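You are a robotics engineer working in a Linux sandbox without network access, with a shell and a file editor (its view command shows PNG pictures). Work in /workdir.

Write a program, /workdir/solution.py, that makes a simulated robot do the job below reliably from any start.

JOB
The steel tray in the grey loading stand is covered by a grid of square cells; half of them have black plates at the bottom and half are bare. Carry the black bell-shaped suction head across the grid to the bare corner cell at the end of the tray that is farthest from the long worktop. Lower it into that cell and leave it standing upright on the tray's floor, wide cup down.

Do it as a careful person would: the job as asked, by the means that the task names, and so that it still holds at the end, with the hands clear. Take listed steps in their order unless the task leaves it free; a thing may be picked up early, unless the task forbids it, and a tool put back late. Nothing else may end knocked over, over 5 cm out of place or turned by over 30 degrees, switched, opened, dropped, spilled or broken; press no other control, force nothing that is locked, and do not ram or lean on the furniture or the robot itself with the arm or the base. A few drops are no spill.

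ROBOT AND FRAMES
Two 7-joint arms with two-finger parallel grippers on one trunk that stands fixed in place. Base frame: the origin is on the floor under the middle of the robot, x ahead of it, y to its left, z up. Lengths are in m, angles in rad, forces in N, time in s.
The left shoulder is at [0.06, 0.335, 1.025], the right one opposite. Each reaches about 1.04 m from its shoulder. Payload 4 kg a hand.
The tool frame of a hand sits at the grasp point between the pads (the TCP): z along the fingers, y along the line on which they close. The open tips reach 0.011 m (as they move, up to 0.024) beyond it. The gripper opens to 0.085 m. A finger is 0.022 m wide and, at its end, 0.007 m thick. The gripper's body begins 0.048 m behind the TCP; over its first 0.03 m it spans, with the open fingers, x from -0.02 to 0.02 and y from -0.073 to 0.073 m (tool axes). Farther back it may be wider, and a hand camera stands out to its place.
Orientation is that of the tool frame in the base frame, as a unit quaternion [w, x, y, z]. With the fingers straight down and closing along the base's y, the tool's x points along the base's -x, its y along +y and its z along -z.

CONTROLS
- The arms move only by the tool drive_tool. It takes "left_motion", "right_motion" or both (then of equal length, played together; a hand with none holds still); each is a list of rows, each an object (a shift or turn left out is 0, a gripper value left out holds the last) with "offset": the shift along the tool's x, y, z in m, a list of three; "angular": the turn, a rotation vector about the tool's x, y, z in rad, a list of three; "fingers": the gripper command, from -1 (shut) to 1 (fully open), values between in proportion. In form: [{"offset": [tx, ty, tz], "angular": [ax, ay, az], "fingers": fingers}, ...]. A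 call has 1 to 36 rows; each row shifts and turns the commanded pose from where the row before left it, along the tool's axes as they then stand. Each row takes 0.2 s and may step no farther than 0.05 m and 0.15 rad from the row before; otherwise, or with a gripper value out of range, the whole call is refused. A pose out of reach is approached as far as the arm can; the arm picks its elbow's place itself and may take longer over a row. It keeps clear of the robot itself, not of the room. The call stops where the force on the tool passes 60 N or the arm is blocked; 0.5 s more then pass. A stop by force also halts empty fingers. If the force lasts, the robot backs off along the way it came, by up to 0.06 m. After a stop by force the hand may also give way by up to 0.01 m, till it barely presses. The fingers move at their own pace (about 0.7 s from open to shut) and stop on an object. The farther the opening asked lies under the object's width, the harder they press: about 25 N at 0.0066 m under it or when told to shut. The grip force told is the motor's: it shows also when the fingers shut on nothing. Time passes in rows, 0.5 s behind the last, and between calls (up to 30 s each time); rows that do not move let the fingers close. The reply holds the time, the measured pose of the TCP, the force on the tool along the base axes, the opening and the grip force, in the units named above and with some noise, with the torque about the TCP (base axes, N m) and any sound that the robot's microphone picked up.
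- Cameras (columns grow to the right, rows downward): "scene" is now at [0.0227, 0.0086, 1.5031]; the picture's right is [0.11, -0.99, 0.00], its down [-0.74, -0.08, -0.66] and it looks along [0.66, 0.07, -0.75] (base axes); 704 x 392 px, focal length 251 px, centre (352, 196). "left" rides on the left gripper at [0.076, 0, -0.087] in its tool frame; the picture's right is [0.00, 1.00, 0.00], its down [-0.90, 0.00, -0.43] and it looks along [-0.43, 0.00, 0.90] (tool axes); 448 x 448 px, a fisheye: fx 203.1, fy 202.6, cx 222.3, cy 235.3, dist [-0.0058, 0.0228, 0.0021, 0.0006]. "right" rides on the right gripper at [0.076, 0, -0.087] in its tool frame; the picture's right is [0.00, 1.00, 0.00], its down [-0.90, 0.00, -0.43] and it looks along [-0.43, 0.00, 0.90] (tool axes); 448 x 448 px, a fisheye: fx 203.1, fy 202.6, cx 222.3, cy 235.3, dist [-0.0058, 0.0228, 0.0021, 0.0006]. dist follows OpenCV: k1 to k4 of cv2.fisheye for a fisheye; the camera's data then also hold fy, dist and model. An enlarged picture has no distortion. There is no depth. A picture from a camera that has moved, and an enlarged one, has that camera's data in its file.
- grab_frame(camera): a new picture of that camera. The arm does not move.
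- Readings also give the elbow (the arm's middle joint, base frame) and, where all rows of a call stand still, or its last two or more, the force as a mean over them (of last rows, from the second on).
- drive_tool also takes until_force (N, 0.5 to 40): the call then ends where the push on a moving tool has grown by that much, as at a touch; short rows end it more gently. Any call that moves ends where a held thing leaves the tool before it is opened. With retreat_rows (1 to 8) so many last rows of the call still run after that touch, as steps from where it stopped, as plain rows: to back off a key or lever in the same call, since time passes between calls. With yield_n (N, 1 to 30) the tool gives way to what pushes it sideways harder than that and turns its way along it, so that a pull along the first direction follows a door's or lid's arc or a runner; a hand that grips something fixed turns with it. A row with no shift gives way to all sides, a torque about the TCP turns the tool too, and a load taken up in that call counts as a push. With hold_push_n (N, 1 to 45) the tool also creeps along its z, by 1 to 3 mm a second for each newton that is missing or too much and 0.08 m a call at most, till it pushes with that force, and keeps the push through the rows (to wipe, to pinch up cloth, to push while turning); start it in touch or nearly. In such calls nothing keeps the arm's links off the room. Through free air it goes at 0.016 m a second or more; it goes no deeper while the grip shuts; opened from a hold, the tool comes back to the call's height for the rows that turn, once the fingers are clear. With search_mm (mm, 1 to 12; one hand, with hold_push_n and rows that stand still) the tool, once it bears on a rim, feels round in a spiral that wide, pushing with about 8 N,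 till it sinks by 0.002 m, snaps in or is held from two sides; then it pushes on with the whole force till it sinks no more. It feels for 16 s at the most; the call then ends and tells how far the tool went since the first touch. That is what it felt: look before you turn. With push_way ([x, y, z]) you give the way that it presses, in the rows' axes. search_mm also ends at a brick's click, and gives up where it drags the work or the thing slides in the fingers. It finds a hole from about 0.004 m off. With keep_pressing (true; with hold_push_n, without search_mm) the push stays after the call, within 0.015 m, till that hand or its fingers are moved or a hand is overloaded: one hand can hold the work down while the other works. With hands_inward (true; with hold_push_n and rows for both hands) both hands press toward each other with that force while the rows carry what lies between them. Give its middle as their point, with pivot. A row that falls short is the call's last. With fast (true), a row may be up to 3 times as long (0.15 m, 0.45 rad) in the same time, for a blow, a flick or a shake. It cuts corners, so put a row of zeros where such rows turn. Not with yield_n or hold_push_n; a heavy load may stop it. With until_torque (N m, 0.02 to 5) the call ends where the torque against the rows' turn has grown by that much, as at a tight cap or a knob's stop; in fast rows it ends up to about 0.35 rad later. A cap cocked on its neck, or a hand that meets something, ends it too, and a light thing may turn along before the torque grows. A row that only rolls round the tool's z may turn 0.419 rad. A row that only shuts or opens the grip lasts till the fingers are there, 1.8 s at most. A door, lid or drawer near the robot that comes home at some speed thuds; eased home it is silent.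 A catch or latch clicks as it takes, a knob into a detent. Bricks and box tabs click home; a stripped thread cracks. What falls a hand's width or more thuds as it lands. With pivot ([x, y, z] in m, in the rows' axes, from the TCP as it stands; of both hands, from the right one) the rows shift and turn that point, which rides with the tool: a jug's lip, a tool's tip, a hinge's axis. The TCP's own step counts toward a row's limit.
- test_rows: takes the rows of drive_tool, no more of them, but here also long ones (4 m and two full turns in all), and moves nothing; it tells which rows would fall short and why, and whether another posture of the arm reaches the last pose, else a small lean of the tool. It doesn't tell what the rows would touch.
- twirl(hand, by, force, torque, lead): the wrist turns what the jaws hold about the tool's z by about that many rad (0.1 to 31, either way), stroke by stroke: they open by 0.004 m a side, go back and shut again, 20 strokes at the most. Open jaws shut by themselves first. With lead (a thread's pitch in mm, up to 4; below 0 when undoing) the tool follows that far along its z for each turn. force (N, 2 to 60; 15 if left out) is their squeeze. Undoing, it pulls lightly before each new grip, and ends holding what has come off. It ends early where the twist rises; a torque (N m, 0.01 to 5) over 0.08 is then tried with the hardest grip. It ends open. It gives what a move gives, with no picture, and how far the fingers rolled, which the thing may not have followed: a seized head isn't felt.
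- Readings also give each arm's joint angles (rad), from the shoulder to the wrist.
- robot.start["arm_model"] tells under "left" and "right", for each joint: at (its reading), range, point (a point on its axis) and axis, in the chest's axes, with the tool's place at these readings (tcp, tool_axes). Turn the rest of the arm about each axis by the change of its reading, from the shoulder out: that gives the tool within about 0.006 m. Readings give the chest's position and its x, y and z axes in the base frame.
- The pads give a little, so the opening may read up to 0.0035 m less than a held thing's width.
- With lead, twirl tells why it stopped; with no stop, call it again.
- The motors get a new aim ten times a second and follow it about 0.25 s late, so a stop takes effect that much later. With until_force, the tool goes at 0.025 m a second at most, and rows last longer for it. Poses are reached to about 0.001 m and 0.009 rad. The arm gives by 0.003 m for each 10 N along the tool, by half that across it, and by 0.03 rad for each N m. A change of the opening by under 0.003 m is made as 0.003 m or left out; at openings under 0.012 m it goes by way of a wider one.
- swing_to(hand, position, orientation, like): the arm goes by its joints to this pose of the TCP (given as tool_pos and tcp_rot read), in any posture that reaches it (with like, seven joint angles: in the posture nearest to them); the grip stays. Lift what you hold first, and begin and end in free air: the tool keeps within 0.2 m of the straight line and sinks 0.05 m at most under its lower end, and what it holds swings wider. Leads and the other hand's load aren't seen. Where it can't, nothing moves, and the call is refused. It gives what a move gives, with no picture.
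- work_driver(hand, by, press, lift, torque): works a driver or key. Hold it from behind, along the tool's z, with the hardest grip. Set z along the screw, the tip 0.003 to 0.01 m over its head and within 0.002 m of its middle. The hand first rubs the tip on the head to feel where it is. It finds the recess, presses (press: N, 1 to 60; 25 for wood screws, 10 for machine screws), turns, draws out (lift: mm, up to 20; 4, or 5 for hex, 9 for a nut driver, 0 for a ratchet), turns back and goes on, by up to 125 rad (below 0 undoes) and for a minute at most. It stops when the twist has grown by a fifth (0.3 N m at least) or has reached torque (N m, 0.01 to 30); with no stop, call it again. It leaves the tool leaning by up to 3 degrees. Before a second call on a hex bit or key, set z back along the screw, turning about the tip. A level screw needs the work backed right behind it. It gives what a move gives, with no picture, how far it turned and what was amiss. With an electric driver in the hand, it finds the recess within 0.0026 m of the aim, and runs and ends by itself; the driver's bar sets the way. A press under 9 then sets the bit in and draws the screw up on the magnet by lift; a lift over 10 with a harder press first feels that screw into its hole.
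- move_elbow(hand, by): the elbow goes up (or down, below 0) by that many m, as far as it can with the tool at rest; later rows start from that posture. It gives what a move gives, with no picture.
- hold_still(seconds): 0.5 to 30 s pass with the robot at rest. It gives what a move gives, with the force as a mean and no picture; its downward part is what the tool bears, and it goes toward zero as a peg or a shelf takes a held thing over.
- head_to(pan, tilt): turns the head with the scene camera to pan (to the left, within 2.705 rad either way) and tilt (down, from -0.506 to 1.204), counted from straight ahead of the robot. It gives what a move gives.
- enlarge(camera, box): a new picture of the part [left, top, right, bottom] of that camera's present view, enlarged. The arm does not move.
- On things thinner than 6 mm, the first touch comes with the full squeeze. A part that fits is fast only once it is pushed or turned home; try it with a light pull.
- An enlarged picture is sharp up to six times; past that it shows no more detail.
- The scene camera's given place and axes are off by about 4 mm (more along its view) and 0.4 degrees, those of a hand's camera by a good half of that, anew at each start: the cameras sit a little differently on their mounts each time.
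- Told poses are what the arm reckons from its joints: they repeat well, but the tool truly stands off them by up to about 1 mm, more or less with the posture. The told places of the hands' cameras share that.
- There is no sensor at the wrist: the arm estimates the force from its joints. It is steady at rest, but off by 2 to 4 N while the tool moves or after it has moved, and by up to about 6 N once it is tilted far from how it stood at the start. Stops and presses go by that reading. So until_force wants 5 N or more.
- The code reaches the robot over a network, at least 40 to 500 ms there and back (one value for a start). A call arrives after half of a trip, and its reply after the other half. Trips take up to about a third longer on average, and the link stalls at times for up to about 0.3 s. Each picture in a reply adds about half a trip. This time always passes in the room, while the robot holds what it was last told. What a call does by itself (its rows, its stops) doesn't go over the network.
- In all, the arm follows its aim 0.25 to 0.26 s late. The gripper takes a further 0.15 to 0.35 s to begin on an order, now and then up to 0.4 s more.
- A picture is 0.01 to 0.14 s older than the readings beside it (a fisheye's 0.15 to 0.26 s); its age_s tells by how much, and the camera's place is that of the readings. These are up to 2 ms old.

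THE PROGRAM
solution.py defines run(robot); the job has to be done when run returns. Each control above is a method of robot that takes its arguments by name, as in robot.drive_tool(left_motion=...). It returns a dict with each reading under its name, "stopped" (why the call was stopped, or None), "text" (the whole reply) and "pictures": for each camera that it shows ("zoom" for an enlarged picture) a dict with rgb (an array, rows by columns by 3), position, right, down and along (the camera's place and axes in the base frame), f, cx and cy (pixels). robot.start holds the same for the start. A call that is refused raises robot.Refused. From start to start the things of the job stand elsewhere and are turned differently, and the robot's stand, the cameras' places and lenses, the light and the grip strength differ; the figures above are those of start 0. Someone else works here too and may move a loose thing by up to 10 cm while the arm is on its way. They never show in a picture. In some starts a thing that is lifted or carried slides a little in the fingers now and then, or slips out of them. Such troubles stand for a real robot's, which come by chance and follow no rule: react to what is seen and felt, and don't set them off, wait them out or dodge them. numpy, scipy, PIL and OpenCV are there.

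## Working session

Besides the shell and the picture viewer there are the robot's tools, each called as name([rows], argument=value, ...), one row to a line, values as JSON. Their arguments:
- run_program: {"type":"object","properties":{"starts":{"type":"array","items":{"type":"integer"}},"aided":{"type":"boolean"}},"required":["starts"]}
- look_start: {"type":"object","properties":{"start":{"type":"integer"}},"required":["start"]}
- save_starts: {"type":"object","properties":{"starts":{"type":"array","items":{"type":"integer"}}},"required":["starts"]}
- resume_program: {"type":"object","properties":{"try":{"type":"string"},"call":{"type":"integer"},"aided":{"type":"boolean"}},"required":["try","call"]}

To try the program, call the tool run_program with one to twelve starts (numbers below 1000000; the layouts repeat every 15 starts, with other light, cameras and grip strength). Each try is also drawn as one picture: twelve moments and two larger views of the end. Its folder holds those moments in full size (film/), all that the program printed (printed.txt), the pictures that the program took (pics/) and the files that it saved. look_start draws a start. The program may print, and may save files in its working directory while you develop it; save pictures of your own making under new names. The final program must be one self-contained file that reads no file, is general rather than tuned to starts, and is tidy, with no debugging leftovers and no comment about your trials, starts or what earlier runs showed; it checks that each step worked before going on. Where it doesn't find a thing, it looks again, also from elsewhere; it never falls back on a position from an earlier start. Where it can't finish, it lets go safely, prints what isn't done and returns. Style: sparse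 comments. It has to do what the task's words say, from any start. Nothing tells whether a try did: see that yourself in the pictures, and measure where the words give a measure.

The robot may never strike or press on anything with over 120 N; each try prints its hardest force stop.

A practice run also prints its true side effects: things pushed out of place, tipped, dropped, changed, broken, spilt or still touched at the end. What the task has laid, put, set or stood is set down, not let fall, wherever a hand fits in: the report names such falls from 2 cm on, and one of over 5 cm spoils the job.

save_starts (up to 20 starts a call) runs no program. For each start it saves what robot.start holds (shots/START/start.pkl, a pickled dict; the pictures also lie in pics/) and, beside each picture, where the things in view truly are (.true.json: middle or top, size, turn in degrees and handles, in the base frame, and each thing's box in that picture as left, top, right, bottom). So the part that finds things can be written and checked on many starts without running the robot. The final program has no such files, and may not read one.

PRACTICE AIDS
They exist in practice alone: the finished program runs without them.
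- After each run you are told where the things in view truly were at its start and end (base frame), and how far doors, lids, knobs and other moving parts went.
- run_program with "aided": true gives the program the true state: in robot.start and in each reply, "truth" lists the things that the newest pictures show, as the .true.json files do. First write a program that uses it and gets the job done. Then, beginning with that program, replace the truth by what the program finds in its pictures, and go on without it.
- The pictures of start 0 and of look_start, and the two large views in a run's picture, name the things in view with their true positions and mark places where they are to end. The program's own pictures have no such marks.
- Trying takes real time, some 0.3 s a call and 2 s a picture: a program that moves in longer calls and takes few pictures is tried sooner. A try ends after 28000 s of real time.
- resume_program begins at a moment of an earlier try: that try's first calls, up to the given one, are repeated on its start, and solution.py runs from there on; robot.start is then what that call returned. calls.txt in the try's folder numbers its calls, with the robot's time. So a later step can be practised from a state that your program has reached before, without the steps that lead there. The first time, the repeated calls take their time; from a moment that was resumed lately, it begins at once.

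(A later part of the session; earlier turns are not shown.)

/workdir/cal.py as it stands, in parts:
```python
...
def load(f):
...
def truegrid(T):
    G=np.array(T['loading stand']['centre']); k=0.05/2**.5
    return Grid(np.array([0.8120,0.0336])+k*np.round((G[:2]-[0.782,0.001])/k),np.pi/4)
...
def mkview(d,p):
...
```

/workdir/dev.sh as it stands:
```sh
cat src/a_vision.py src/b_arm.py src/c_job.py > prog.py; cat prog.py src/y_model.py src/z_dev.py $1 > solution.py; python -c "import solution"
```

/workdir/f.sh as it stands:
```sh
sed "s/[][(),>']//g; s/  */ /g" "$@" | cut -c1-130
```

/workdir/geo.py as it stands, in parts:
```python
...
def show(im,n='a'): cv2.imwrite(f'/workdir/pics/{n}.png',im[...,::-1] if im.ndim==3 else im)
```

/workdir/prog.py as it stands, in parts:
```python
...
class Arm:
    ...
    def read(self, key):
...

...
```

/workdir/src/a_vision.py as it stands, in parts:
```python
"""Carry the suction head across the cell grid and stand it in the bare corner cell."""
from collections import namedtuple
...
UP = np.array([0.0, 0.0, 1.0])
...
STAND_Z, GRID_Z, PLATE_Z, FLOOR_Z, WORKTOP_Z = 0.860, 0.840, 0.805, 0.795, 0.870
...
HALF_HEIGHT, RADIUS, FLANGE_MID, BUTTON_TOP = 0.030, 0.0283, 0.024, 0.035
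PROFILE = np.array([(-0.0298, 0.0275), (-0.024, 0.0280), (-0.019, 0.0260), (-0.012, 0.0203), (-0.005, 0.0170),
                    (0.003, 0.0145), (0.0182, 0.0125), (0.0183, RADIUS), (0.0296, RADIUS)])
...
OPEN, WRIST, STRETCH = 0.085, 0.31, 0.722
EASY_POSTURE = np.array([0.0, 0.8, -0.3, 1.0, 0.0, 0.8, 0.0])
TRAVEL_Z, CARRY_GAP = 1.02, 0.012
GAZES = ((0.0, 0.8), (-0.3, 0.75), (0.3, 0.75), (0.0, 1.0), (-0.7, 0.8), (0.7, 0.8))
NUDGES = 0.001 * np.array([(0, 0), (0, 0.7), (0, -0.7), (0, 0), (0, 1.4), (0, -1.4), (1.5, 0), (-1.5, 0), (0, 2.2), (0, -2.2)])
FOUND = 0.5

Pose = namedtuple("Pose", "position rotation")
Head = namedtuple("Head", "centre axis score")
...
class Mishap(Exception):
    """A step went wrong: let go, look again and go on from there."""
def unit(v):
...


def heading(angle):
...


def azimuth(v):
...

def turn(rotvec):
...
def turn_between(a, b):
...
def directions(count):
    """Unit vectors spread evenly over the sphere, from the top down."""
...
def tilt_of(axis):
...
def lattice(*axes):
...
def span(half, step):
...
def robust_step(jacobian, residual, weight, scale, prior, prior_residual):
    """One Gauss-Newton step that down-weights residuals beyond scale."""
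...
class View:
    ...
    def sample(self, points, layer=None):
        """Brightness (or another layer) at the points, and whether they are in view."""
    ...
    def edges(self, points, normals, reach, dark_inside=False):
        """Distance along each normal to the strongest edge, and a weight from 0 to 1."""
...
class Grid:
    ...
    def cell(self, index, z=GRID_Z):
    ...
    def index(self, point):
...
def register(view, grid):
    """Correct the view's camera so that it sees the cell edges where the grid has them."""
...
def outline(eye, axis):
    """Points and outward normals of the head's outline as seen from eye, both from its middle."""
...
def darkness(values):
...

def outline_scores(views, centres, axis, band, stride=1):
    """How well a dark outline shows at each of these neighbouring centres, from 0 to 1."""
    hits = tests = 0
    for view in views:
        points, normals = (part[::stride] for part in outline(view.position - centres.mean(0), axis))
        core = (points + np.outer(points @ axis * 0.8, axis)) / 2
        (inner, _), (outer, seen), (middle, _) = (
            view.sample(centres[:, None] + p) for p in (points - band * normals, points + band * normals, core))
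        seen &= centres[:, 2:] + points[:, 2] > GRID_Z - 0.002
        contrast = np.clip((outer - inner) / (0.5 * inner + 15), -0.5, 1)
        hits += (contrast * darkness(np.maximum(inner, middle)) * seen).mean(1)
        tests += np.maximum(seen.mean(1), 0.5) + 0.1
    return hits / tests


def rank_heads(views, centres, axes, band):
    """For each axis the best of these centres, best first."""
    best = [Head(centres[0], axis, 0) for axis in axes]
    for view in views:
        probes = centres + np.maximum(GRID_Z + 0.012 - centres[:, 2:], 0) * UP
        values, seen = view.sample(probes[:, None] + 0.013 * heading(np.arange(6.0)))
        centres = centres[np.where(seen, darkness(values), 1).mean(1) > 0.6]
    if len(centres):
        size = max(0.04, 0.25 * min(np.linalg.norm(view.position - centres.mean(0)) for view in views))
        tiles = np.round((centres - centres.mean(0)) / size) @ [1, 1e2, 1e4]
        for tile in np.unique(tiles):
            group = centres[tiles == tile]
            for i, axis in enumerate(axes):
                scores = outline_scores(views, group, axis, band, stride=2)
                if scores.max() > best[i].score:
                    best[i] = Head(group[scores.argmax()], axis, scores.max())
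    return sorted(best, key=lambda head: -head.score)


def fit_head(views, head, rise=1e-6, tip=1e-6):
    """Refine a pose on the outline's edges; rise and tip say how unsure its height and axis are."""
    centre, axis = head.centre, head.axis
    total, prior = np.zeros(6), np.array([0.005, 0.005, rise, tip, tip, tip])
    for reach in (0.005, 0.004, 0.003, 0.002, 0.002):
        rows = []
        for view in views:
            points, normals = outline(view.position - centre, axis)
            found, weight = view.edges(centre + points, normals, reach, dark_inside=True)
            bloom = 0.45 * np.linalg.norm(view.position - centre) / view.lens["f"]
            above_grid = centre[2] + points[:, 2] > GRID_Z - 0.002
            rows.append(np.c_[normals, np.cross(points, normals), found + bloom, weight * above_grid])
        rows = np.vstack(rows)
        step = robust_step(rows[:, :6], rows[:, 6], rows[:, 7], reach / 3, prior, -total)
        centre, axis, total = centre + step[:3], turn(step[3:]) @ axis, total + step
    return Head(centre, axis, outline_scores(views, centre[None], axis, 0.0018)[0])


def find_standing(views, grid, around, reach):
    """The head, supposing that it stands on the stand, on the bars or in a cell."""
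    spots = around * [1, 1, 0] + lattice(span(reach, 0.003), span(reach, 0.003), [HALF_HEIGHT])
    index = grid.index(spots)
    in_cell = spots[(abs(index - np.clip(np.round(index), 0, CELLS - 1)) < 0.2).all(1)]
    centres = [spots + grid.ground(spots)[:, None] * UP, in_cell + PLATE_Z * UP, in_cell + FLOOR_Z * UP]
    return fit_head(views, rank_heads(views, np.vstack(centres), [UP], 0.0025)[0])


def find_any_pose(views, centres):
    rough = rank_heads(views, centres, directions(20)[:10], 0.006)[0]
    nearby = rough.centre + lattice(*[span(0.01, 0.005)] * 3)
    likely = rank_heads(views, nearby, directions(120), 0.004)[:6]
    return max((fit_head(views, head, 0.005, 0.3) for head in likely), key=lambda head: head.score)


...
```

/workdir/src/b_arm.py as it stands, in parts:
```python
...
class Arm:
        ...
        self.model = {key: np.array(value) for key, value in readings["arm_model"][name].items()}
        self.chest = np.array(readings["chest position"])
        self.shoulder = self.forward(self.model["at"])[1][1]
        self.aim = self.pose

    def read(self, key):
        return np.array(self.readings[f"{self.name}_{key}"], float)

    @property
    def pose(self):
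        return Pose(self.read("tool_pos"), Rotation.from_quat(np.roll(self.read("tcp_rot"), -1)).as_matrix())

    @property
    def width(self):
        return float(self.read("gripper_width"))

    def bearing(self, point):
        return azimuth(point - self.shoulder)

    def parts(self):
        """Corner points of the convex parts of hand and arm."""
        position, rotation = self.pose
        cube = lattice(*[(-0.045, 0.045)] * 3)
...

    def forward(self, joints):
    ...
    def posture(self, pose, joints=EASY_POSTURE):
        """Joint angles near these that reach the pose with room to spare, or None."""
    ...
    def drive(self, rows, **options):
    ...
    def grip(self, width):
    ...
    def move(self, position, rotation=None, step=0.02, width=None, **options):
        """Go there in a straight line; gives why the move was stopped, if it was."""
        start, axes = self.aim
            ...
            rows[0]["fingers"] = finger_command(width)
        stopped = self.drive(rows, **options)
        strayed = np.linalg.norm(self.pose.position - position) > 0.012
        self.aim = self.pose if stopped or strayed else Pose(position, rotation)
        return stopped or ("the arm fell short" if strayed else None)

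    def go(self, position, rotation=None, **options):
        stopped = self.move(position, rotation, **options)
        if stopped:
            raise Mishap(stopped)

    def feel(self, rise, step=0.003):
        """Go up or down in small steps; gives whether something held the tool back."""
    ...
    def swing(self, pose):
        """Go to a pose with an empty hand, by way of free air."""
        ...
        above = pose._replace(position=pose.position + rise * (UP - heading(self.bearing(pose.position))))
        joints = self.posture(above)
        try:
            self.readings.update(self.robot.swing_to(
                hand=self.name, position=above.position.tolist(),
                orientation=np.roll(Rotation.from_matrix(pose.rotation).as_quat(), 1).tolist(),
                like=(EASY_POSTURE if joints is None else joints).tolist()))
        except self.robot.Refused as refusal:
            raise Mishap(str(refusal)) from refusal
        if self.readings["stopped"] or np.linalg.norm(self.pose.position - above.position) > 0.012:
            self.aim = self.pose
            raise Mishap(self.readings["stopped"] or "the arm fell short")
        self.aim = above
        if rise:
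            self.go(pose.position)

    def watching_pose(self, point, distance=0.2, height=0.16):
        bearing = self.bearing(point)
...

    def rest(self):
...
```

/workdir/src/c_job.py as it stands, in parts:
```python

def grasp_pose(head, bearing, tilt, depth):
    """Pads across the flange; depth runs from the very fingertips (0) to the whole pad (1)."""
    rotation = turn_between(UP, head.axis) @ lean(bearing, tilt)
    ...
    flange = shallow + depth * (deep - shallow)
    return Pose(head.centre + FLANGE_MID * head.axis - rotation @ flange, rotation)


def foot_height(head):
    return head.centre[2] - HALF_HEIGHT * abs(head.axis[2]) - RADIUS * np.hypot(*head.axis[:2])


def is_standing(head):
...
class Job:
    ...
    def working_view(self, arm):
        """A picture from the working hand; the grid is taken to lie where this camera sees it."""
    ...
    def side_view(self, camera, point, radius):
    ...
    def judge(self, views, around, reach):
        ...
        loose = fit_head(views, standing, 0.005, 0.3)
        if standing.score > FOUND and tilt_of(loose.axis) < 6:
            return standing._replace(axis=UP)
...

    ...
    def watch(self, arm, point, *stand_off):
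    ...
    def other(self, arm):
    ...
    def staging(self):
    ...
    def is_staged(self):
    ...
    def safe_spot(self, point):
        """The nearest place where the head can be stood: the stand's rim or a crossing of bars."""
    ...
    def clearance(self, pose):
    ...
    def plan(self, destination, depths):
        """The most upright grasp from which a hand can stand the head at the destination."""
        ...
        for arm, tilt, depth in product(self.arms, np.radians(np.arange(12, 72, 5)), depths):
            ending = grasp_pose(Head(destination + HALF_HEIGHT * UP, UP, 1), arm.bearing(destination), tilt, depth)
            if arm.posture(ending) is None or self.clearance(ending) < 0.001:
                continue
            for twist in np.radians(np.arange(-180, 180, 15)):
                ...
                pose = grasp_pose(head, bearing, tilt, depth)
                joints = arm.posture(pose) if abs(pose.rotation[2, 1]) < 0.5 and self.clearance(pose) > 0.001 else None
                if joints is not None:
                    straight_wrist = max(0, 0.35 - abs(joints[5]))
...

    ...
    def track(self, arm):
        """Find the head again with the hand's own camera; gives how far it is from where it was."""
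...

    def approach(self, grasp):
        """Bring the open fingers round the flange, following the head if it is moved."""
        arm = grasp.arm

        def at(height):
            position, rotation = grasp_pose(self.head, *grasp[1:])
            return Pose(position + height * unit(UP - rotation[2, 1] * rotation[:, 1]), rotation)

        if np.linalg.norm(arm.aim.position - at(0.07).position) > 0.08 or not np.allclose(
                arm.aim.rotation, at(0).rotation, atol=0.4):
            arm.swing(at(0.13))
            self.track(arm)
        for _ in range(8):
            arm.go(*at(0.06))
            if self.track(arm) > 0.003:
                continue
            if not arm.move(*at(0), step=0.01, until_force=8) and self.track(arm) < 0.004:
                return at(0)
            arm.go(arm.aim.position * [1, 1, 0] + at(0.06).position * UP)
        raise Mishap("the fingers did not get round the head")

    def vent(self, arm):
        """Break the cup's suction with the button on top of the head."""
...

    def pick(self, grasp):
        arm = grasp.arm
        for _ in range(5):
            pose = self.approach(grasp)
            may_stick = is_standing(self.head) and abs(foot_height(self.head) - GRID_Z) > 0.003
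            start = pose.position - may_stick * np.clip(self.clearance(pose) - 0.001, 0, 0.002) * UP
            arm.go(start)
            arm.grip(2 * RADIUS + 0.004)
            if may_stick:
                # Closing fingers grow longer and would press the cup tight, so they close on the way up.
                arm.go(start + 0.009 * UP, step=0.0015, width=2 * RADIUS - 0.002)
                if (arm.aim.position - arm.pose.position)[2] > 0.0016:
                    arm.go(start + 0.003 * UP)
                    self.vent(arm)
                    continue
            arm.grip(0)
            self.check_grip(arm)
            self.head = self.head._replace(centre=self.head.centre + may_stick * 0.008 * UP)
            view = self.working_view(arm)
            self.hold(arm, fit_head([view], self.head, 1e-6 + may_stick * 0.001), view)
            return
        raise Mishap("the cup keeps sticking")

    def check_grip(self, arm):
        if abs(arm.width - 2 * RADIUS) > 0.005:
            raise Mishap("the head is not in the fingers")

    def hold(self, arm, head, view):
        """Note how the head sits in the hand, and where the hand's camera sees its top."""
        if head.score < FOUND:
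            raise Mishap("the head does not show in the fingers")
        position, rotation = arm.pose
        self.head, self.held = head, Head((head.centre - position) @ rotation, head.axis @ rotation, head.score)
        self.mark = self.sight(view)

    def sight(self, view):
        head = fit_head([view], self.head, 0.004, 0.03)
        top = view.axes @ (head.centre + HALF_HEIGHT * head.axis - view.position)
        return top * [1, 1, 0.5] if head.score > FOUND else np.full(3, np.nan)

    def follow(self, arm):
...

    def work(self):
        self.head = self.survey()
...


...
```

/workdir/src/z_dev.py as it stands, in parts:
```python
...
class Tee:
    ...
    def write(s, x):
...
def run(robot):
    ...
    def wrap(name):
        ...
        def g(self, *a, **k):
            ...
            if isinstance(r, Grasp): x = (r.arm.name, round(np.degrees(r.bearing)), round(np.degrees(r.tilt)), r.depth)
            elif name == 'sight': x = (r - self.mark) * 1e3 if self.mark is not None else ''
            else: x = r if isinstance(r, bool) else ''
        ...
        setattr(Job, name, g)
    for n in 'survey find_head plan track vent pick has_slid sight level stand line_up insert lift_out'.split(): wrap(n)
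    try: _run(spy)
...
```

```bash
cd /workdir && python - <<'E'
s=open('src/a_vision.py').read()
a=s.index('def outline_scores'); b=s.index('def rank_heads')
s=s[:a]+'''def screw_marks(view, centres, axis):
    """For each centre: how clearly each of the four screws shows, whether it should, and where it is."""
    spokes = heading(np.arange(48) * np.pi / 24) @ turn_between(UP, axis).T
    tops = centres[:, None] + SCREW_HEIGHT * axis
    (ring, seen), (inner, _) = (view.sample(tops + radius * spokes) for radius in (SCREW_RING, SCREW_RING - 0.0065))
    ground = np.maximum.reduce([np.roll(ring, 3, 1), np.roll(ring, -3, 1), inner])
    facing = np.clip(5 * (unit(view.position - tops) @ axis - 0.3), 0, 1)
    marks = np.clip((ring - ground) / (0.3 * ground + 15), 0, 1) * darkness(ground) * facing
    best = marks.reshape(-1, 4, 12).sum(1).argmax(1)[:, None] + 12 * np.arange(4)
    rows = np.arange(len(centres))[:, None]
    return marks[rows, best], seen[rows, best] * facing, SCREW_HEIGHT * axis + SCREW_RING * spokes[best]


def head_scores(views, centres, axis, band, stride=1):
    """How well the dark outline and the screws show at each of these neighbouring centres, from 0 to 1."""
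    hits = tests = 0
    for view in views:
        points, normals = (part[::stride] for part in outline(view.position - centres.mean(0), axis))
        core = (points + np.outer(points @ axis * 0.8, axis)) / 2
        (inner, _), (outer, seen), (middle, _) = (
            view.sample(centres[:, None] + p) for p in (points - band * normals, points + band * normals, core))
        seen &= centres[:, 2:] + points[:, 2] > GRID_Z - 0.002
        dark = darkness(np.maximum(inner, middle))
        contrast = np.clip((outer - inner) / (0.5 * inner + 15), 0, 1) * dark
        # Against the black plates no outline is to be expected.
        expected = np.maximum(contrast, 1 - 0.75 * dark * (outer < 65))
        marks, due, _ = screw_marks(view, centres, axis)
        hits += (contrast * seen).mean(1) + 0.5 * marks.mean(1)
        tests += np.maximum((expected * seen).mean(1), 0.4) + 0.5 * np.maximum(marks, due).mean(1) + 0.1
    return hits / tests


def screw_rows(view, centre, axis):
    """Rows of (direction, point, residual, weight) for the screws that show."""
    marks, _, places = (part[0] for part in screw_marks(view, centre[None], axis))
    disc = lattice(span(0.0048, 0.0006), span(0.0048, 0.0006), [0])
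    disc = disc[np.linalg.norm(disc, axis=1) < 0.0047] @ turn_between(UP, axis).T
    rows = []
    for mark, place in zip(marks, places):
        spot = centre + place
        for _ in range(4):
            values, _ = view.sample(spot + disc)
            bright = np.clip((values - values.min()) / (np.ptp(values) + 1) - 0.3, 1e-6, 0.3)
            spot = spot + bright @ disc / bright.sum()
        ray = unit(spot - view.position)
        for way in turn_between(UP, ray).T[:2]:
            rows.append([*way, *place, (spot - centre - place) @ way, 4 * (mark > 0.7)])
    return rows


def outline_rows(view, centre, axis, reach):
    points, normals = outline(view.position - centre, axis)
    found, weight = view.edges(centre + points, normals, reach, dark_inside=True)
    bloom = 0.45 * np.linalg.norm(view.position - centre) / view.lens["f"]
    return np.c_[normals, points, found + bloom, weight * (centre[2] + points[:, 2] > GRID_Z - 0.002)]


'''+s[b:]
a=s.index('def fit_head'); b=s.index('def find_standing')
s=s[:a]+'''def fit_head(views, head, rise=1e-6, tip=1e-6):
    """Refine a pose on the outline and the screws; rise and tip say how unsure its height and axis are."""
    centre, axis = head.centre, head.axis
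    total, prior = np.zeros(7), np.array([0.005, 0.005, rise, tip, tip, tip, 1.0])
    for reach in (0.005, 0.004, 0.003, 0.002, 0.002):
        rows = np.vstack([np.vstack([outline_rows(view, centre, axis, reach), screw_rows(view, centre, axis)])
                          for view in views])
        levers = np.cross(rows[:, 3:6], rows[:, :3])
        step = robust_step(np.c_[rows[:, :3], levers, levers @ axis], rows[:, 6], rows[:, 7], reach / 3, prior, -total)
        centre, axis, total = centre + step[:3], turn(step[3:6]) @ axis, total + step
    return Head(centre, axis, head_scores(views, centre[None], axis, 0.002)[0])


'''+s[b:]
s=s.replace("outline_scores(","head_scores(")
s=s.replace('''PROFILE = np''','''SCREW_RING, SCREW_HEIGHT = 0.0205, 0.0305
PROFILE = np''',1)
open('src/a_vision.py','w').write(s)
E
sh dev.sh; cat > t.py <<'E'
from cal import *
import time
for st in (1,10,28,7):
    d,p,T=load('runs/010_start%d/s1.pkl'%st); H=np.array(T['suction head']['centre']); v=mkview(d,p); register(v,truegrid(T)); h=fit_head([v],Head(H,UP,0))
    r=np.array(screw_rows(v,h.centre,UP)); dv=(r[:,:3]*r[:,6:7]).reshape(4,2,3).sum(1); print(st,(dv*unit(r[::2,3:6]*[1,1,0])).sum(1)*1e3)
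L=['runs/011_start%d/p%03d.pkl'%x for x in [(8,42),(8,48),(8,50),(8,54),(8,56),(8,58),(8,61),(8,38),(8,40),(1,82),(7,24),(1,128)]]+['runs/010_start%d/%s.pkl'%(s,n) for s in (1,10,28,7) for n in ('scz','a1_w','l4','r4_w')]
for f in L:
    d,p,T=load(f); H=np.array(T['suction head']['centre']); v=mkview(d,p)
    if 'loading stand' in T: g=truegrid(T)
    register(v,g)
    r=0.5 if 'scz' in f else 0.15
    C=H+[0.001,0.002,0]+lattice(span(r,0.003),span(r,0.003),[0]);t=time.time()
    h=rank_heads([v],C,[UP],0.0025)[0]; s0=h.score; t=time.time()-t
    s1=fit_head([v],rank_heads([v],C[np.linalg.norm(C-H,axis=1)>0.02],[UP],0.0025)[0]).score
    h=fit_head([v],h); h5=fit_head([v],h,0.005,0.3)
    print(f[9:],'%.1fs %.2f false %.2f fit %.2f'%(t,s0,s1,h.score),((h.centre-H)@g.axes.T*1e3).round(1),'5d',((h5.centre-H)*1e3).round(1),'%.1f'%tilt_of(h5.axis))
E
python t.py | sh f.sh
```

```text
1 0.05 0. 0.06 0.06
10 0.03 -0.01 0.03 0.02
28 -0.5 -0.57 -0.42 -0.39
7 0.05 -0. 0.09 0.08
start8/p042.pkl 0.2s 0.83 false 0.55 fit 0.74 0.9 0.1 5d 0.4 0.4 -0.3 0.9
start8/p048.pkl 0.2s 0.84 false 0.30 fit 0.79 -0.3 -0.2 5d 0. 1.1 1.5 2.3
start8/p050.pkl 0.1s 0.86 false 0.46 fit 0.81 1.1 -0.3 5d 4.7 0.1 -4. 0.8
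start8/p054.pkl 0.1s 0.81 false 0.37 fit 0.79 0.3 -0.3 5d 0.9 -1.9 -1.2 0.9
start8/p056.pkl 0.1s 0.71 false 0.43 fit 0.67 1.2 -0.4 5d 0.6 -0.7 1. 0.4
start8/p058.pkl 0.1s 0.86 false 0.49 fit 0.81 1.3 -0.1 5d 3.6 0.7 -3.1 1.1
start8/p061.pkl 0.1s 0.81 false 0.38 fit 0.78 0.9 -0.1 5d 3.5 0.3 -2.8 0.1
start8/p038.pkl 0.2s 0.87 false 0.39 fit 0.90 0.3 -0. 5d 0.5 0.6 0.6 0.7
start8/p040.pkl 0.2s 0.87 false 0.54 fit 0.88 0.3 -0.3 5d 0.4 0.1 0.1 0.9
start1/p082.pkl 0.2s 0.87 false 0.37 fit 0.89 0.3 -1. 5d 1. -0.7 0.2 0.6
start7/p024.pkl 0.2s 0.73 false 0.45 fit 0.77 0.2 -0.7 5d 0.7 -0.1 -0.3 0.6
start1/p128.pkl 0.1s 0.92 false 0.32 fit 0.91 0.6 -0.4 5d 1. 0.1 -0.5 1.0
start1/scz.pkl 1.1s 0.87 false 0.42 fit 0.87 1. 0.5 5d 0.3 1. -0.2 0.9
start1/a1_w.pkl 0.2s 0.78 false 0.34 fit 0.87 2. -0.3 5d 3.2 -0. 1.8 4.0
start1/l4.pkl 0.2s 0.88 false 0.40 fit 0.87 -0.1 0.4 5d -0.4 0.6 0.4 0.8
start1/r4_w.pkl 0.2s 0.87 false 0.49 fit 0.89 0.3 0.2 5d -0.4 0.5 -0.8 0.6
start10/scz.pkl 0.6s 0.76 false 0.50 fit 0.78 -0.4 0. 5d 5.2 1.9 -4.9 0.4
start10/a1_w.pkl 0.1s 0.87 false 0.19 fit 0.91 0.5 0.7 5d 0.5 0.5 0.3 1.3
start10/l4.pkl 0.2s 0.86 false 0.32 fit 0.88 -0.2 0.2 5d -0.6 0.4 0.6 0.6
start10/r4_w.pkl 0.2s 0.87 false 0.56 fit 0.89 -0.3 1.3 5d -0.7 0.7 1.5 0.3
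start28/scz.pkl 1.0s 0.89 false 0.38 fit 0.90 -1. 0.3 5d 1.5 0.4 -2.7 0.2
start28/a1_w.pkl 0.1s 0.81 false 0.15 fit 0.79 0.1 -1. 5d 1.7 -1.2 -1.5 2.1
start28/l4.pkl 0.2s 0.90 false 0.44 fit 0.89 0.6 -0.6 5d 1.4 -0.7 -1.8 2.2
start28/r4_w.pkl 0.2s 0.92 false 0.59 fit 0.90 0.6 -0.1 5d 0.1 0.2 -1.4 0.3
start7/scz.pkl 0.8s 0.81 false 0.50 fit 0.84 0.9 -0.3 5d 1.8 0.9 -1.4 1.2
start7/a1_w.pkl 0.1s 0.82 false 0.37 fit 0.87 -0.5 0.2 5d -0.4 0.1 1.2 0.7
start7/l4.pkl 0.2s 0.90 false 0.22 fit 0.88 0.1 0.1 5d -1.5 3. 4.1 0.9
start7/r4_w.pkl 0.2s 0.89 false 0.51 fit 0.92 0.6 -0.1 5d 0.2 0.3 -0.8 0.3
```

```bash
cd /workdir && python - <<'E'
s=open('src/a_vision.py').read()
s=s.replace('''        tests += np.maximum((expected * seen).mean(1), 0.4) + 0.5 * np.maximum(marks, due).mean(1) + 0.1
    return hits / tests''','''        tests += (expected * seen).mean(1) + 0.5 * np.maximum(marks, due).mean(1)
    return hits / (np.maximum(tests, 0.4 + 0.25 * len(views)) + 0.1)''')
s=s.replace("FOUND = 0.5","FOUND = 0.58").replace("CARRY_GAP = 1.02, 0.012","CARRY_GAP = 1.02, 0.024")
open('src/a_vision.py','w').write(s)

s=open('src/b_arm.py').read()
a=s.index("        joints = self.posture(above)"); b=s.index("    def watching_pose")
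s=s[:a]+'''        joints = self.posture(above)
        try:
            self.readings.update(self.robot.swing_to(
                hand=self.name, position=above.position.tolist(),
                orientation=np.roll(Rotation.from_matrix(pose.rotation).as_quat(), 1).tolist(),
                like=(EASY_POSTURE if joints is None else joints).tolist()))
            stopped = self.arrive(above)
        except self.robot.Refused:
            stopped = self.move(*above)
        if stopped:
            raise Mishap(stopped)
        if rise:
            self.go(pose.position)

'''+s[b:]
a=s.index("        stopped = self.drive(rows, **options)"); b=s.index("    def go(")
s=s[:a]+'''        self.drive(rows, **options)
        return self.arrive(Pose(position, rotation))

    def arrive(self, pose):
        stopped = self.readings["stopped"]
        if not stopped and np.linalg.norm(self.pose.position - pose.position) > 0.015:
            stopped = "the arm fell short"
        self.aim = self.pose if stopped else pose
        return stopped

'''+s[b:]
open('src/b_arm.py','w').write(s)

s=open('src/c_job.py').read()
s=s.replace('''def grasp_pose(head, bearing, tilt, depth):
    """Pads across the flange; depth runs from the very fingertips (0) to the whole pad (1)."""''','''def grasp_pose(head, bearing, tilt, depth, hover=0):
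    """Pads across the flange, from the very fingertips (depth 0) to the whole pad (1), or hovering over it."""''')
s=s.replace('''    return Pose(head.centre + FLANGE_MID * head.axis - rotation @ flange, rotation)
''','''    away = hover * (0.03 + 0.025 * depth + 0.02 * np.hypot(*head.axis[:2])) * unit(UP - rotation[2, 1] * rotation[:, 1])
    return Pose(head.centre + FLANGE_MID * head.axis - rotation @ flange + away, rotation)
''')
s=s.replace('''                joints = arm.posture(pose) if abs(pose.rotation[2, 1]) < 0.5 and self.clearance(pose) > 0.001 else None
                if joints is not None:''','''                if abs(pose.rotation[2, 1]) > 0.5 or self.clearance(pose) < 0.001:
                    continue
                joints = arm.posture(grasp_pose(head, bearing, tilt, depth, hover=1))
                if joints is not None:''')
s=s.replace("if standing.score > FOUND and tilt_of(loose.axis) < 6:","if standing.score > FOUND and tilt_of(loose.axis) < 6 and abs(loose.centre - standing.centre)[2] < 0.006:")
s=s.replace("""            ending = grasp_pose(Head(destination + HALF_HEIGHT * UP, UP, 1), arm.bearing(destination), tilt, depth)
            if arm.posture(ending) is None or self.clearance(ending) < 0.001:
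""","""            ending = Head(destination + HALF_HEIGHT * UP, UP, 1), arm.bearing(destination), tilt, depth
            if arm.posture(grasp_pose(*ending, hover=1)) is None or self.clearance(grasp_pose(*ending)) < 0.001:
""")
a=s.index("    def approach("); b=s.index("    def vent(")
s=s[:a]+'''    def approach(self, grasp):
        """Bring the open fingers round the flange, following the head if it is moved."""
        arm = grasp.arm

        def at(hover):
            return grasp_pose(self.head, *grasp[1:], hover)

        turned = abs(arm.aim.rotation - at(1).rotation).max() > 0.4
        if turned or np.linalg.norm(arm.aim.position - at(1).position) > 0.06:
            arm.swing(at(1))
        for _ in range(8):
            if self.track(arm) < 0.003 and np.linalg.norm(arm.aim.position - at(1).position) < 0.005:
                if not arm.move(*at(0), step=0.01, until_force=8) and self.track(arm) < 0.004:
                    return at(0)
                arm.go(arm.aim.position + at(1).position - at(0).position)
            if arm.posture(at(0.5)) is None:
                raise Mishap("the head is out of this hand's reach")
            arm.go(*at(1))
        raise Mishap("the fingers did not get round the head")

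'''+s[b:]
a=s.index("    def pick("); b=s.index("    def work(")
s=s[:a]+'''    def pick(self, grasp):
        arm = grasp.arm
        for _ in range(4):
            pose = self.approach(grasp)
            may_stick = is_standing(self.head) and abs(foot_height(self.head) - GRID_Z) > 0.003
            arm.go(pose.position - may_stick * np.clip(self.clearance(pose) - 0.001, 0, 0.004) * UP)
            arm.grip(2 * RADIUS + 0.005)
            if may_stick and not self.close_rising(arm, 0.002 + 0.0012 * grasp.depth):
                self.vent(arm)
                continue
            arm.grip(0)
            self.check_grip(arm)
            view = self.working_view(arm)
            guess = self.head._replace(centre=self.head.centre + may_stick * 0.007 * UP)
            tip = 1e-6 if is_standing(guess) else 0.1
            return self.hold(arm, fit_head([view], guess, 0.004 if may_stick or tip > 0.01 else 1e-6, tip), view)
        raise Mishap("the cup keeps sticking")

    def close_rising(self, arm, step):
        """Closing fingers grow longer and would press the cup tight, so close lightly on the way up."""
        stopped = arm.move(arm.aim.position + 4 * step * UP, step=step, width=2 * RADIUS - 0.0016)
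        return not stopped and (arm.aim.position - arm.pose.position)[2] < 0.0025

    def check_grip(self, arm):
        if not arm.is_holding:
            raise Mishap("the head is not in the fingers")

    def hold(self, arm, head, view):
        """Note how the head sits in the hand, and where the hand's camera sees its top."""
        position, rotation = arm.pose
        self.head, self.held = head, Head((head.centre - position) @ rotation, head.axis @ rotation, head.score)
        self.mark = self.sight(view)

    def sight(self, view):
        head = fit_head([view], self.head, 0.004, 0.1)
        ends = (head.centre + np.outer([HALF_HEIGHT, -HALF_HEIGHT], head.axis) - view.position) @ view.axes.T
        return ends if head.score > FOUND else np.full((2, 3), np.nan)

    def follow(self, arm):
        position, rotation = arm.pose
        self.head = Head(position + rotation @ self.held.centre, rotation @ self.held.axis, self.held.score)

    def bring(self, arm, foot, rotation=None, **options):
        """Move so that the middle of the cup's rim comes to foot."""
        rotation = arm.aim.rotation if rotation is None else rotation
        stopped = arm.move(foot - rotation @ foot_of(self.held), rotation, **options)
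        self.follow(arm)
        self.check_grip(arm)
        if stopped and "held thing" not in stopped:
            raise Mishap(stopped)

    def has_slid(self, arm):
        """Check the head in the fingers, and measure it anew if it has moved there."""
        self.check_grip(arm)
        self.follow(arm)
        view = self.working_view(arm)
        if (abs(self.sight(view) - self.mark) < SLIDE).all():
            return False
        print(f"The head slid in the {arm.name} hand.")
        rotation = arm.aim.rotation
        centres = self.head.centre + lattice(span(0.03, 0.003), [0], span(0.036, 0.003)) @ rotation.T
        axes = turn(span(1.2, 0.1)[:, None] * rotation[:, 1]) @ self.head.axis
        head = best_fit([view], rank_heads([view], centres, axes, 0.0025))
        if head.score > FOUND:
            self.hold(arm, head, view)
        return True

    def is_slipping_out(self):
        return (self.held.centre + FLANGE_MID * self.held.axis)[2] > 0.004

    def lift(self, arm, gap):
        """Raise the head till it hangs so far above the ground."""
        rise = self.grid.ground(self.head.centre) + gap - foot_height(self.head)
        if rise > 0.002:
            self.bring(arm, foot_of(self.head) + rise * UP, step=0.005, until_force=12)

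    def level(self, arm):
        """Turn the hand till the head hangs upright."""
        tilt = np.radians(tilt_of(self.head.axis))
        if tilt < 0.06:
            return
        upright = turn_between(self.head.axis, UP) @ arm.aim.rotation
        self.lift(arm, 0.004 + 0.015 * (tilt > 0.7))
        for share in np.linspace(0, 1, 5):
            rotation = arm.steered(upright, self.head.centre, share)
            pose = Pose(self.head.centre - rotation @ self.held.centre, rotation)
            if arm.posture(pose, arm.read("joint angles")) is not None and self.clearance(pose) > 0.01:
                return self.bring(arm, self.head.centre - HALF_HEIGHT * UP, rotation)

    def stand(self, arm, spot):
        for _ in range(3):
            aside = np.linalg.norm((foot_of(self.head) - spot)[:2])
            self.lift(arm, np.clip(aside / 4, 0.005, CARRY_GAP))
            self.level(arm)
            if aside > 0.008:
                self.bring(arm, spot * [1, 1, 0] + max(foot_of(self.head)[2], spot[2] + 0.005) * UP)
            self.bring(arm, spot + (0.005 + foot_of(self.head)[2] - foot_height(self.head)) * UP)
            if not self.has_slid(arm):
                break
        if not arm.feel(-0.015):
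            raise Mishap("the head met nothing to stand on")
        arm.go(arm.aim.position + 0.002 * UP)

    def let_go(self, arm):
        if arm.width < 2 * RADIUS + 0.006:
            arm.grip(2 * RADIUS + 0.008)
        arm.grip(OPEN)
        if arm.aim.position[2] < TRAVEL_Z - 0.06:
            arm.move(arm.aim.position + 0.055 * UP)

    def carry(self, arm):
        """Carry the head towards the goal; a poor grip is renewed at the first safe spot."""
        if is_standing(self.head) and foot_height(self.head) < GRID_Z - 0.003:
            middle = self.grid.cell(np.round(self.grid.index(self.head.centre)), foot_height(self.head))
            self.bring(arm, middle, step=0.003, until_force=12)
        route = self.route(self.head.centre)
        for done, point in enumerate(route):
            self.lift(arm, CARRY_GAP)
            if self.has_slid(arm):
                self.lift(arm, CARRY_GAP)
            if self.is_slipping_out():
                break
            self.level(arm)
            self.bring(arm, point + CARRY_GAP * UP, arm.steered(arm.aim.rotation, route[-1], 1 / (len(route) - done)))
        else:
            self.has_slid(arm)
        self.stand(arm, self.safe_spot(self.head.centre))

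    def line_up(self, arm):
        """Measure the held cup against the cell edges with the other hand's camera."""
        self.follow(arm)
        views = self.side_view(self.other(arm).name, self.grid.cell(self.staging(), GRID_Z + 0.01), 0.085)
        head = views and fit_head(views, self.head)
        if head and head.score > FOUND:
            position, rotation = arm.pose
            self.head, self.held = head, self.held._replace(centre=(head.centre - position) @ rotation)

    def enter_cell(self, arm):
        """Feel the cup into the cell's mouth; gives whether it went in."""
        for nudge in NUDGES:
            self.line_up(arm)
            self.lift(arm, 0.004)
            self.level(arm)
            self.bring(arm, self.grid.cell(self.goal) + nudge @ self.grid.axes + 0.003 * UP, step=0.015)
            above = arm.aim.position
            if not arm.feel(-0.009):
                return True
            arm.go(above)
            if self.has_slid(arm) and foot_height(self.head) < GRID_Z - 0.01 and tilt_of(self.head.axis) < 12:
                return True
        return False

    def insert(self, arm):
        if not self.enter_cell(arm):
            return self.stand(arm, self.grid.cell(self.staging()))
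        self.has_slid(arm)
        arm.move(arm.aim.position + (FLOOR_Z + 0.003 - foot_height(self.head)) * UP, step=0.005, until_force=6)
        self.follow(arm)
        self.check_grip(arm)
        if arm.feel(-0.008, step=0.002):
            arm.go(arm.aim.position + 0.0015 * UP)

    def advance(self):
        """One pick and one setting down; gives the arm that did it."""
        staged = self.is_staged()
        if staged:
            grasp = self.plan(self.grid.cell(self.goal, FLOOR_Z), [0])
            self.watch(self.other(grasp.arm), self.grid.cell(self.goal))
        else:
            free = is_standing(self.head) and foot_height(self.head) > GRID_Z - 0.003
            destination = self.grid.cell(self.staging()) if free else self.safe_spot(self.head.centre)
            grasp = self.plan(destination, [1] if free else [0, 0.3, 0.6, 1])
            self.other(grasp.arm).rest()
        arm = grasp.arm
        try:
            self.pick(grasp)
            self.insert(arm) if staged else self.carry(arm)
        except Mishap as mishap:
            print(f"Looking again: {mishap}")
            if arm.is_holding and arm.read("contact_force")[2] < 5:
                arm.move(arm.aim.position - 0.08 * UP, step=0.003, until_force=5)
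        self.let_go(arm)
        return arm

'''+s[b:]
s=s.replace('''def foot_height(''','''def foot_of(head):
    return head.centre - HALF_HEIGHT * head.axis


def foot_height(''')
open('src/c_job.py','w').write(s)
s=open('src/b_arm.py').read()
s=s.replace('''    def bearing(self, point):
        return azimuth(point - self.shoulder)
''','''    @property
    def is_holding(self):
        return abs(self.width - 2 * RADIUS) < 0.003

    def bearing(self, point):
        return azimuth(point - self.shoulder)

    def steered(self, rotation, point, share):
        """The rotation turned about the vertical, by a share of the way to facing the point."""
        twist = self.bearing(point) - azimuth(np.cross(UP, rotation[:, 1]))
        return turn(share * ((twist + np.pi) % (2 * np.pi) - np.pi) * UP) @ rotation
''')
open('src/b_arm.py','w').write(s)
s=open('src/a_vision.py').read()
s=s.replace("FOUND = 0.58\n","FOUND = 0.58\nSLIDE = np.array([[0.0012, 0.0012, 0.0025], [0.003, 0.003, 0.004]])\n")
s=s.replace('''    likely = rank_heads(views, nearby, directions(120), 0.004)[:6]
    return max((fit_head(views, head, 0.005, 0.3) for head in likely), key=lambda head: head.score)
''','''    return best_fit(views, rank_heads(views, nearby, directions(120), 0.004))
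''').replace('''def find_standing(''','''def best_fit(views, ranked):
    return max((fit_head(views, head, 0.005, 0.3) for head in ranked[:5]), key=lambda head: head.score)


def find_standing(''')
open('src/a_vision.py','w').write(s)
s=open('src/z_dev.py').read().replace(" lift_out'","'").replace("(r - self.mark) * 1e3","(r - self.mark).ravel() * 1e3")
open('src/z_dev.py','w').write(s)
E
sh dev.sh; cat > lg.sh <<'E'
for d in runs/$1_start*; do echo == $d; sh f.sh $d/log.txt | grep -v -e survey | sed 's/ tilt 0//; s/ T 0$//; s/\(plan.*\) idx.*/\1/; s/The suction head stands.*/DONE/'; done
E
```

```text
(no output)
```

run_program(starts=[0,3,6,7,19,8], aided=true)

```text
start 0: the program ran to its end; ended at 164 s after 116 calls; force stops 0; side effects: none; picture: runs/013_start0/film.png
truly, at the start (base frame, m): suction head middle [0.677, 0.285, 0.89], turned 73.0 degrees; first outer open grid cell top [0.764, -0.153, 0.795], turned 135.0 degrees; loading stand middle [0.782, 0.001, 0.43], turned 135.0 degrees; disc deburrer plug middle [0.321, 0.467, 0.912], turned 135.0 degrees; black nest plate middle [0.697, 0.009, 0.8], turned 135.0 degrees; disc deburrer cord middle [0.357, 0.524, 0.896]
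truly, at the end (base frame, m): suction head middle [0.764, -0.152, 0.825], turned 49.0 degrees; first outer open grid cell top [0.764, -0.153, 0.795], turned 135.0 degrees; loading stand middle [0.782, 0.001, 0.43], turned 135.0 degrees; vent button middle [0.764, -0.152, 0.857], slid to -0.0 (shut 0.0, open 0.003); steel cell grid middle [0.813, 0.033, 0.817], turned 135.0 degrees; black nest plate middle [0.697, 0.009, 0.8], turned 135.0 degrees; steel parts tray middle [0.814, 0.034, 0.812], turned 135.0 degrees; sliding carrier plate middle [0.832, 0.045, 0.826], slid to 0.0 (shut 0.0, open 0.24); black nest plate middle [0.837, 0.148, 0.8], turned 135.0 degrees; aluminium blank middle [1.149, -0.212, 0.903], turned 135.0 degrees; aluminium blank middle [1.197, -0.164, 0.903], turned 135.0 degrees
truly, parts that move: abrasive disc turns from 0 (shut) to 360 (open) degrees: 0 at the start, 0 to 0 on the way, 0 at the end; vent button slides from 0 (shut) to 3 (open) mm: -0 at the start, -0 to 3 on the way, -0 at the end; sliding carrier plate slides from 0 (shut) to 240 (open) mm: 0 at the start, 0 to 0 on the way, 0 at the end

start 3: the program ran to its end; ended at 110 s after 71 calls; force stops 0; side effects: none; picture: runs/013_start3/film.png
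truly, at the start (base frame, m): suction head middle [0.518, 0.16, 0.89], turned -33.0 degrees; first outer open grid cell top [0.693, -0.153, 0.795], turned 135.0 degrees; loading stand middle [0.711, 0.001, 0.43], turned 135.0 degrees; disc deburrer plug middle [0.25, 0.467, 0.912], turned 135.0 degrees
truly, at the end (base frame, m): suction head middle [0.694, -0.153, 0.825], turned -60.0 degrees; first outer open grid cell top [0.693, -0.153, 0.795], turned 135.0 degrees; loading stand middle [0.711, 0.001, 0.43], turned 135.0 degrees; vent button middle [0.694, -0.153, 0.857], slid to -0.0 (shut 0.0, open 0.003); steel cell grid middle [0.742, 0.033, 0.817], turned 135.0 degrees; black nest plate middle [0.627, 0.009, 0.8], turned 135.0 degrees; steel parts tray middle [0.743, 0.034, 0.812], turned 135.0 degrees; sliding carrier plate middle [0.761, 0.045, 0.826], slid to 0.0 (shut 0.0, open 0.24); black nest plate middle [0.766, 0.148, 0.8], turned 135.0 degrees; aluminium blank middle [1.078, -0.212, 0.903], turned 135.0 degrees; aluminium blank middle [1.126, -0.164, 0.903], turned 135.0 degrees; aluminium blank middle [1.124, -0.258, 0.903], turned 135.0 degrees
truly, parts that move: abrasive disc turns from 0 (shut) to 360 (open) degrees: 0 at the start, 0 to 0 on the way, 0 at the end; vent button slides from 0 (shut) to 3 (open) mm: -0 at the start, -0 to -0 on the way, -0 at the end; sliding carrier plate slides from 0 (shut) to 240 (open) mm: 0 at the start, 0 to 0 on the way, 0 at the end

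start 6: the program ran to its end; ended at 99 s after 73 calls; force stops 0; side effects: none; picture: runs/013_start6/film.png
truly, at the start (base frame, m): suction head middle [0.671, 0.291, 0.89], turned 14.0 degrees; first outer open grid cell top [0.728, -0.188, 0.795], turned 135.0 degrees; loading stand middle [0.746, -0.034, 0.43], turned 135.0 degrees; vent button middle [0.671, 0.291, 0.922], slid to -0.0 (shut 0.0, open 0.003); disc deburrer plug middle [0.286, 0.431, 0.912], turned 135.0 degrees; disc deburrer cord middle [0.321, 0.489, 0.896]; black nest plate middle [0.662, -0.026, 0.8], turned 135.0 degrees
truly, at the end (base frame, m): suction head middle [0.736, -0.189, 0.825], turned -33.0 degrees; first outer open grid cell top [0.728, -0.188, 0.795], turned 135.0 degrees; loading stand middle [0.746, -0.034, 0.43], turned 135.0 degrees; vent button middle [0.736, -0.189, 0.857], slid to -0.0 (shut 0.0, open 0.003); black nest plate middle [0.662, -0.026, 0.8], turned 135.0 degrees; steel cell grid middle [0.777, -0.003, 0.817], turned 135.0 degrees; steel parts tray middle [0.778, -0.001, 0.812], turned 135.0 degrees; sliding carrier plate middle [0.796, 0.01, 0.826], slid to 0.0 (shut 0.0, open 0.24); black nest plate middle [0.801, 0.113, 0.8], turned 135.0 degrees; aluminium blank middle [1.114, -0.247, 0.903], turned 135.0 degrees; aluminium blank middle [1.161, -0.2, 0.903], turned 135.0 degrees; aluminium blank middle [1.16, -0.293, 0.903], turned 135.0 degrees
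truly, parts that move: vent button slides from 0 (shut) to 3 (open) mm: -0 at the start, -0 to -0 on the way, -0 at the end; abrasive disc turns from 0 (shut) to 360 (open) degrees: 0 at the start, 0 to 0 on the way, 0 at the end; sliding carrier plate slides from 0 (shut) to 240 (open) mm: 0 at the start, 0 to 0 on the way, 0 at the end

start 7: the program ran to its end; ended at 381 s after 440 calls; force stops 0; side effects: none; picture: runs/013_start7/film.png
truly, at the start (base frame, m): suction head middle [0.694, 0.261, 0.89], turned -38.0 degrees; first outer open grid cell top [0.728, -0.188, 0.795], turned 135.0 degrees; loading stand middle [0.746, -0.034, 0.43], turned 135.0 degrees; disc deburrer plug middle [0.286, 0.431, 0.912], turned 135.0 degrees; disc deburrer cord middle [0.321, 0.489, 0.896]; black nest plate middle [0.662, -0.026, 0.8], turned 135.0 degrees; abrasive disc middle [0.21, 0.564, 0.961], turned to 0.0 degrees (shut 0.0, open 360.0)
truly, at the end (base frame, m): suction head middle [0.729, -0.186, 0.825], turned -64.0 degrees; first outer open grid cell top [0.729, -0.188, 0.795], turned 135.0 degrees; loading stand middle [0.746, -0.034, 0.43], turned 135.0 degrees; vent button middle [0.729, -0.186, 0.857], slid to -0.0 (shut 0.0, open 0.003); steel cell grid middle [0.777, -0.003, 0.817], turned 135.0 degrees; black nest plate middle [0.662, -0.026, 0.8], turned 135.0 degrees; steel parts tray middle [0.778, -0.001, 0.812], turned 135.0 degrees; sliding carrier plate middle [0.796, 0.01, 0.826], slid to 0.0001 (shut 0.0, open 0.24); black nest plate middle [0.801, 0.113, 0.8], turned 135.0 degrees; aluminium blank middle [1.114, -0.247, 0.903], turned 135.0 degrees; aluminium blank middle [1.161, -0.2, 0.903],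 turned 135.0 degrees; aluminium blank middle [1.16, -0.293, 0.903], turned 135.0 degrees
truly, parts that move: abrasive disc turns from 0 (shut) to 360 (open) degrees: 0 at the start, 0 to 0 on the way, 0 at the end; vent button slides from 0 (shut) to 3 (open) mm: -0 at the start, -0 to 3 on the way, -0 at the end; sliding carrier plate slides from 0 (shut) to 240 (open) mm: 0 at the start, 0 to 0.1 on the way, 0.1 at the end

start 19: the program ran to its end; ended at 74 s after 72 calls; force stops 0; side effects: none; picture: runs/013_start19/film.png
truly, at the start (base frame, m): suction head middle [0.542, 0.149, 0.89], turned -89.0 degrees; first outer open grid cell top [0.764, -0.153, 0.795], turned 135.0 degrees; loading stand middle [0.782, 0.001, 0.43], turned 135.0 degrees; vent button middle [0.542, 0.149, 0.922], slid to -0.0 (shut 0.0, open 0.003); disc deburrer plug middle [0.321, 0.467, 0.912], turned 135.0 degrees; disc deburrer cord middle [0.357, 0.524, 0.896]
truly, at the end (base frame, m): suction head middle [0.765, -0.153, 0.825], turned -122.0 degrees; first outer open grid cell top [0.764, -0.153, 0.795], turned 135.0 degrees; loading stand middle [0.782, 0.001, 0.43], turned 135.0 degrees; vent button middle [0.765, -0.153, 0.857], slid to -0.0 (shut 0.0, open 0.003); steel cell grid middle [0.813, 0.033, 0.817], turned 135.0 degrees; black nest plate middle [0.697, 0.009, 0.8], turned 135.0 degrees; steel parts tray middle [0.814, 0.034, 0.812], turned 135.0 degrees; sliding carrier plate middle [0.832, 0.045, 0.826], slid to 0.0 (shut 0.0, open 0.24); black nest plate middle [0.837, 0.148, 0.8], turned 135.0 degrees; aluminium blank middle [1.149, -0.212, 0.903], turned 135.0 degrees; aluminium blank middle [1.197, -0.164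, 0.903], turned 135.0 degrees
truly, parts that move: vent button slides from 0 (shut) to 3 (open) mm: -0 at the start, -0 to -0 on the way, -0 at the end; abrasive disc turns from 0 (shut) to 360 (open) degrees: 0 at the start, 0 to 0 on the way, 0 at the end; sliding carrier plate slides from 0 (shut) to 240 (open) mm: 0 at the start, 0 to 0 on the way, 0 at the end

start 8: the program ran to its end; ended at 88 s after 82 calls; force stops 0; side effects: none; picture: runs/013_start8/film.png
truly, at the start (base frame, m): suction head middle [0.424, 0.047, 0.89], turned -138.0 degrees; first outer open grid cell top [0.728, -0.188, 0.795], turned 135.0 degrees; loading stand middle [0.746, -0.034, 0.43], turned 135.0 degrees; vent button middle [0.424, 0.047, 0.922], slid to -0.0 (shut 0.0, open 0.003); black nest plate middle [0.662, -0.026, 0.8], turned 135.0 degrees; disc deburrer plug middle [0.286, 0.431, 0.912], turned 135.0 degrees; steel cell grid middle [0.777, -0.003, 0.817], turned 135.0 degrees; disc deburrer cord middle [0.321, 0.489, 0.896]; sliding carrier plate middle [0.796, 0.01, 0.826], slid to 0.0 (shut 0.0, open 0.24); steel parts tray middle [0.778, -0.001, 0.812], turned 135.0 degrees
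truly, at the end (base frame, m): suction head middle [0.729, -0.189, 0.825], turned -169.0 degrees; first outer open grid cell top [0.728, -0.188, 0.795], turned 135.0 degrees; loading stand middle [0.746, -0.034, 0.43], turned 135.0 degrees; vent button middle [0.729, -0.189, 0.857], slid to -0.0 (shut 0.0, open 0.003); steel cell grid middle [0.777, -0.003, 0.817], turned 135.0 degrees; black nest plate middle [0.662, -0.026, 0.8], turned 135.0 degrees; steel parts tray middle [0.778, -0.001, 0.812], turned 135.0 degrees; sliding carrier plate middle [0.796, 0.01, 0.826], slid to 0.0 (shut 0.0, open 0.24); black nest plate middle [0.801, 0.113, 0.8], turned 135.0 degrees; aluminium blank middle [1.114, -0.247, 0.903], turned 135.0 degrees; aluminium blank middle [1.161, -0.2, 0.903], turned 135.0 degrees; aluminium blank middle [1.16, -0.293, 0.903], turned 135.0 degrees
truly, parts that move: vent button slides from 0 (shut) to 3 (open) mm: -0 at the start, -0 to -0 on the way, -0 at the end; sliding carrier plate slides from 0 (shut) to 240 (open) mm: 0 at the start, 0 to 0 on the way, 0 at the end; abrasive disc turns from 0 (shut) to 360 (open) degrees: 0 at the start, 0 to 0 on the way, 0 at the end
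```

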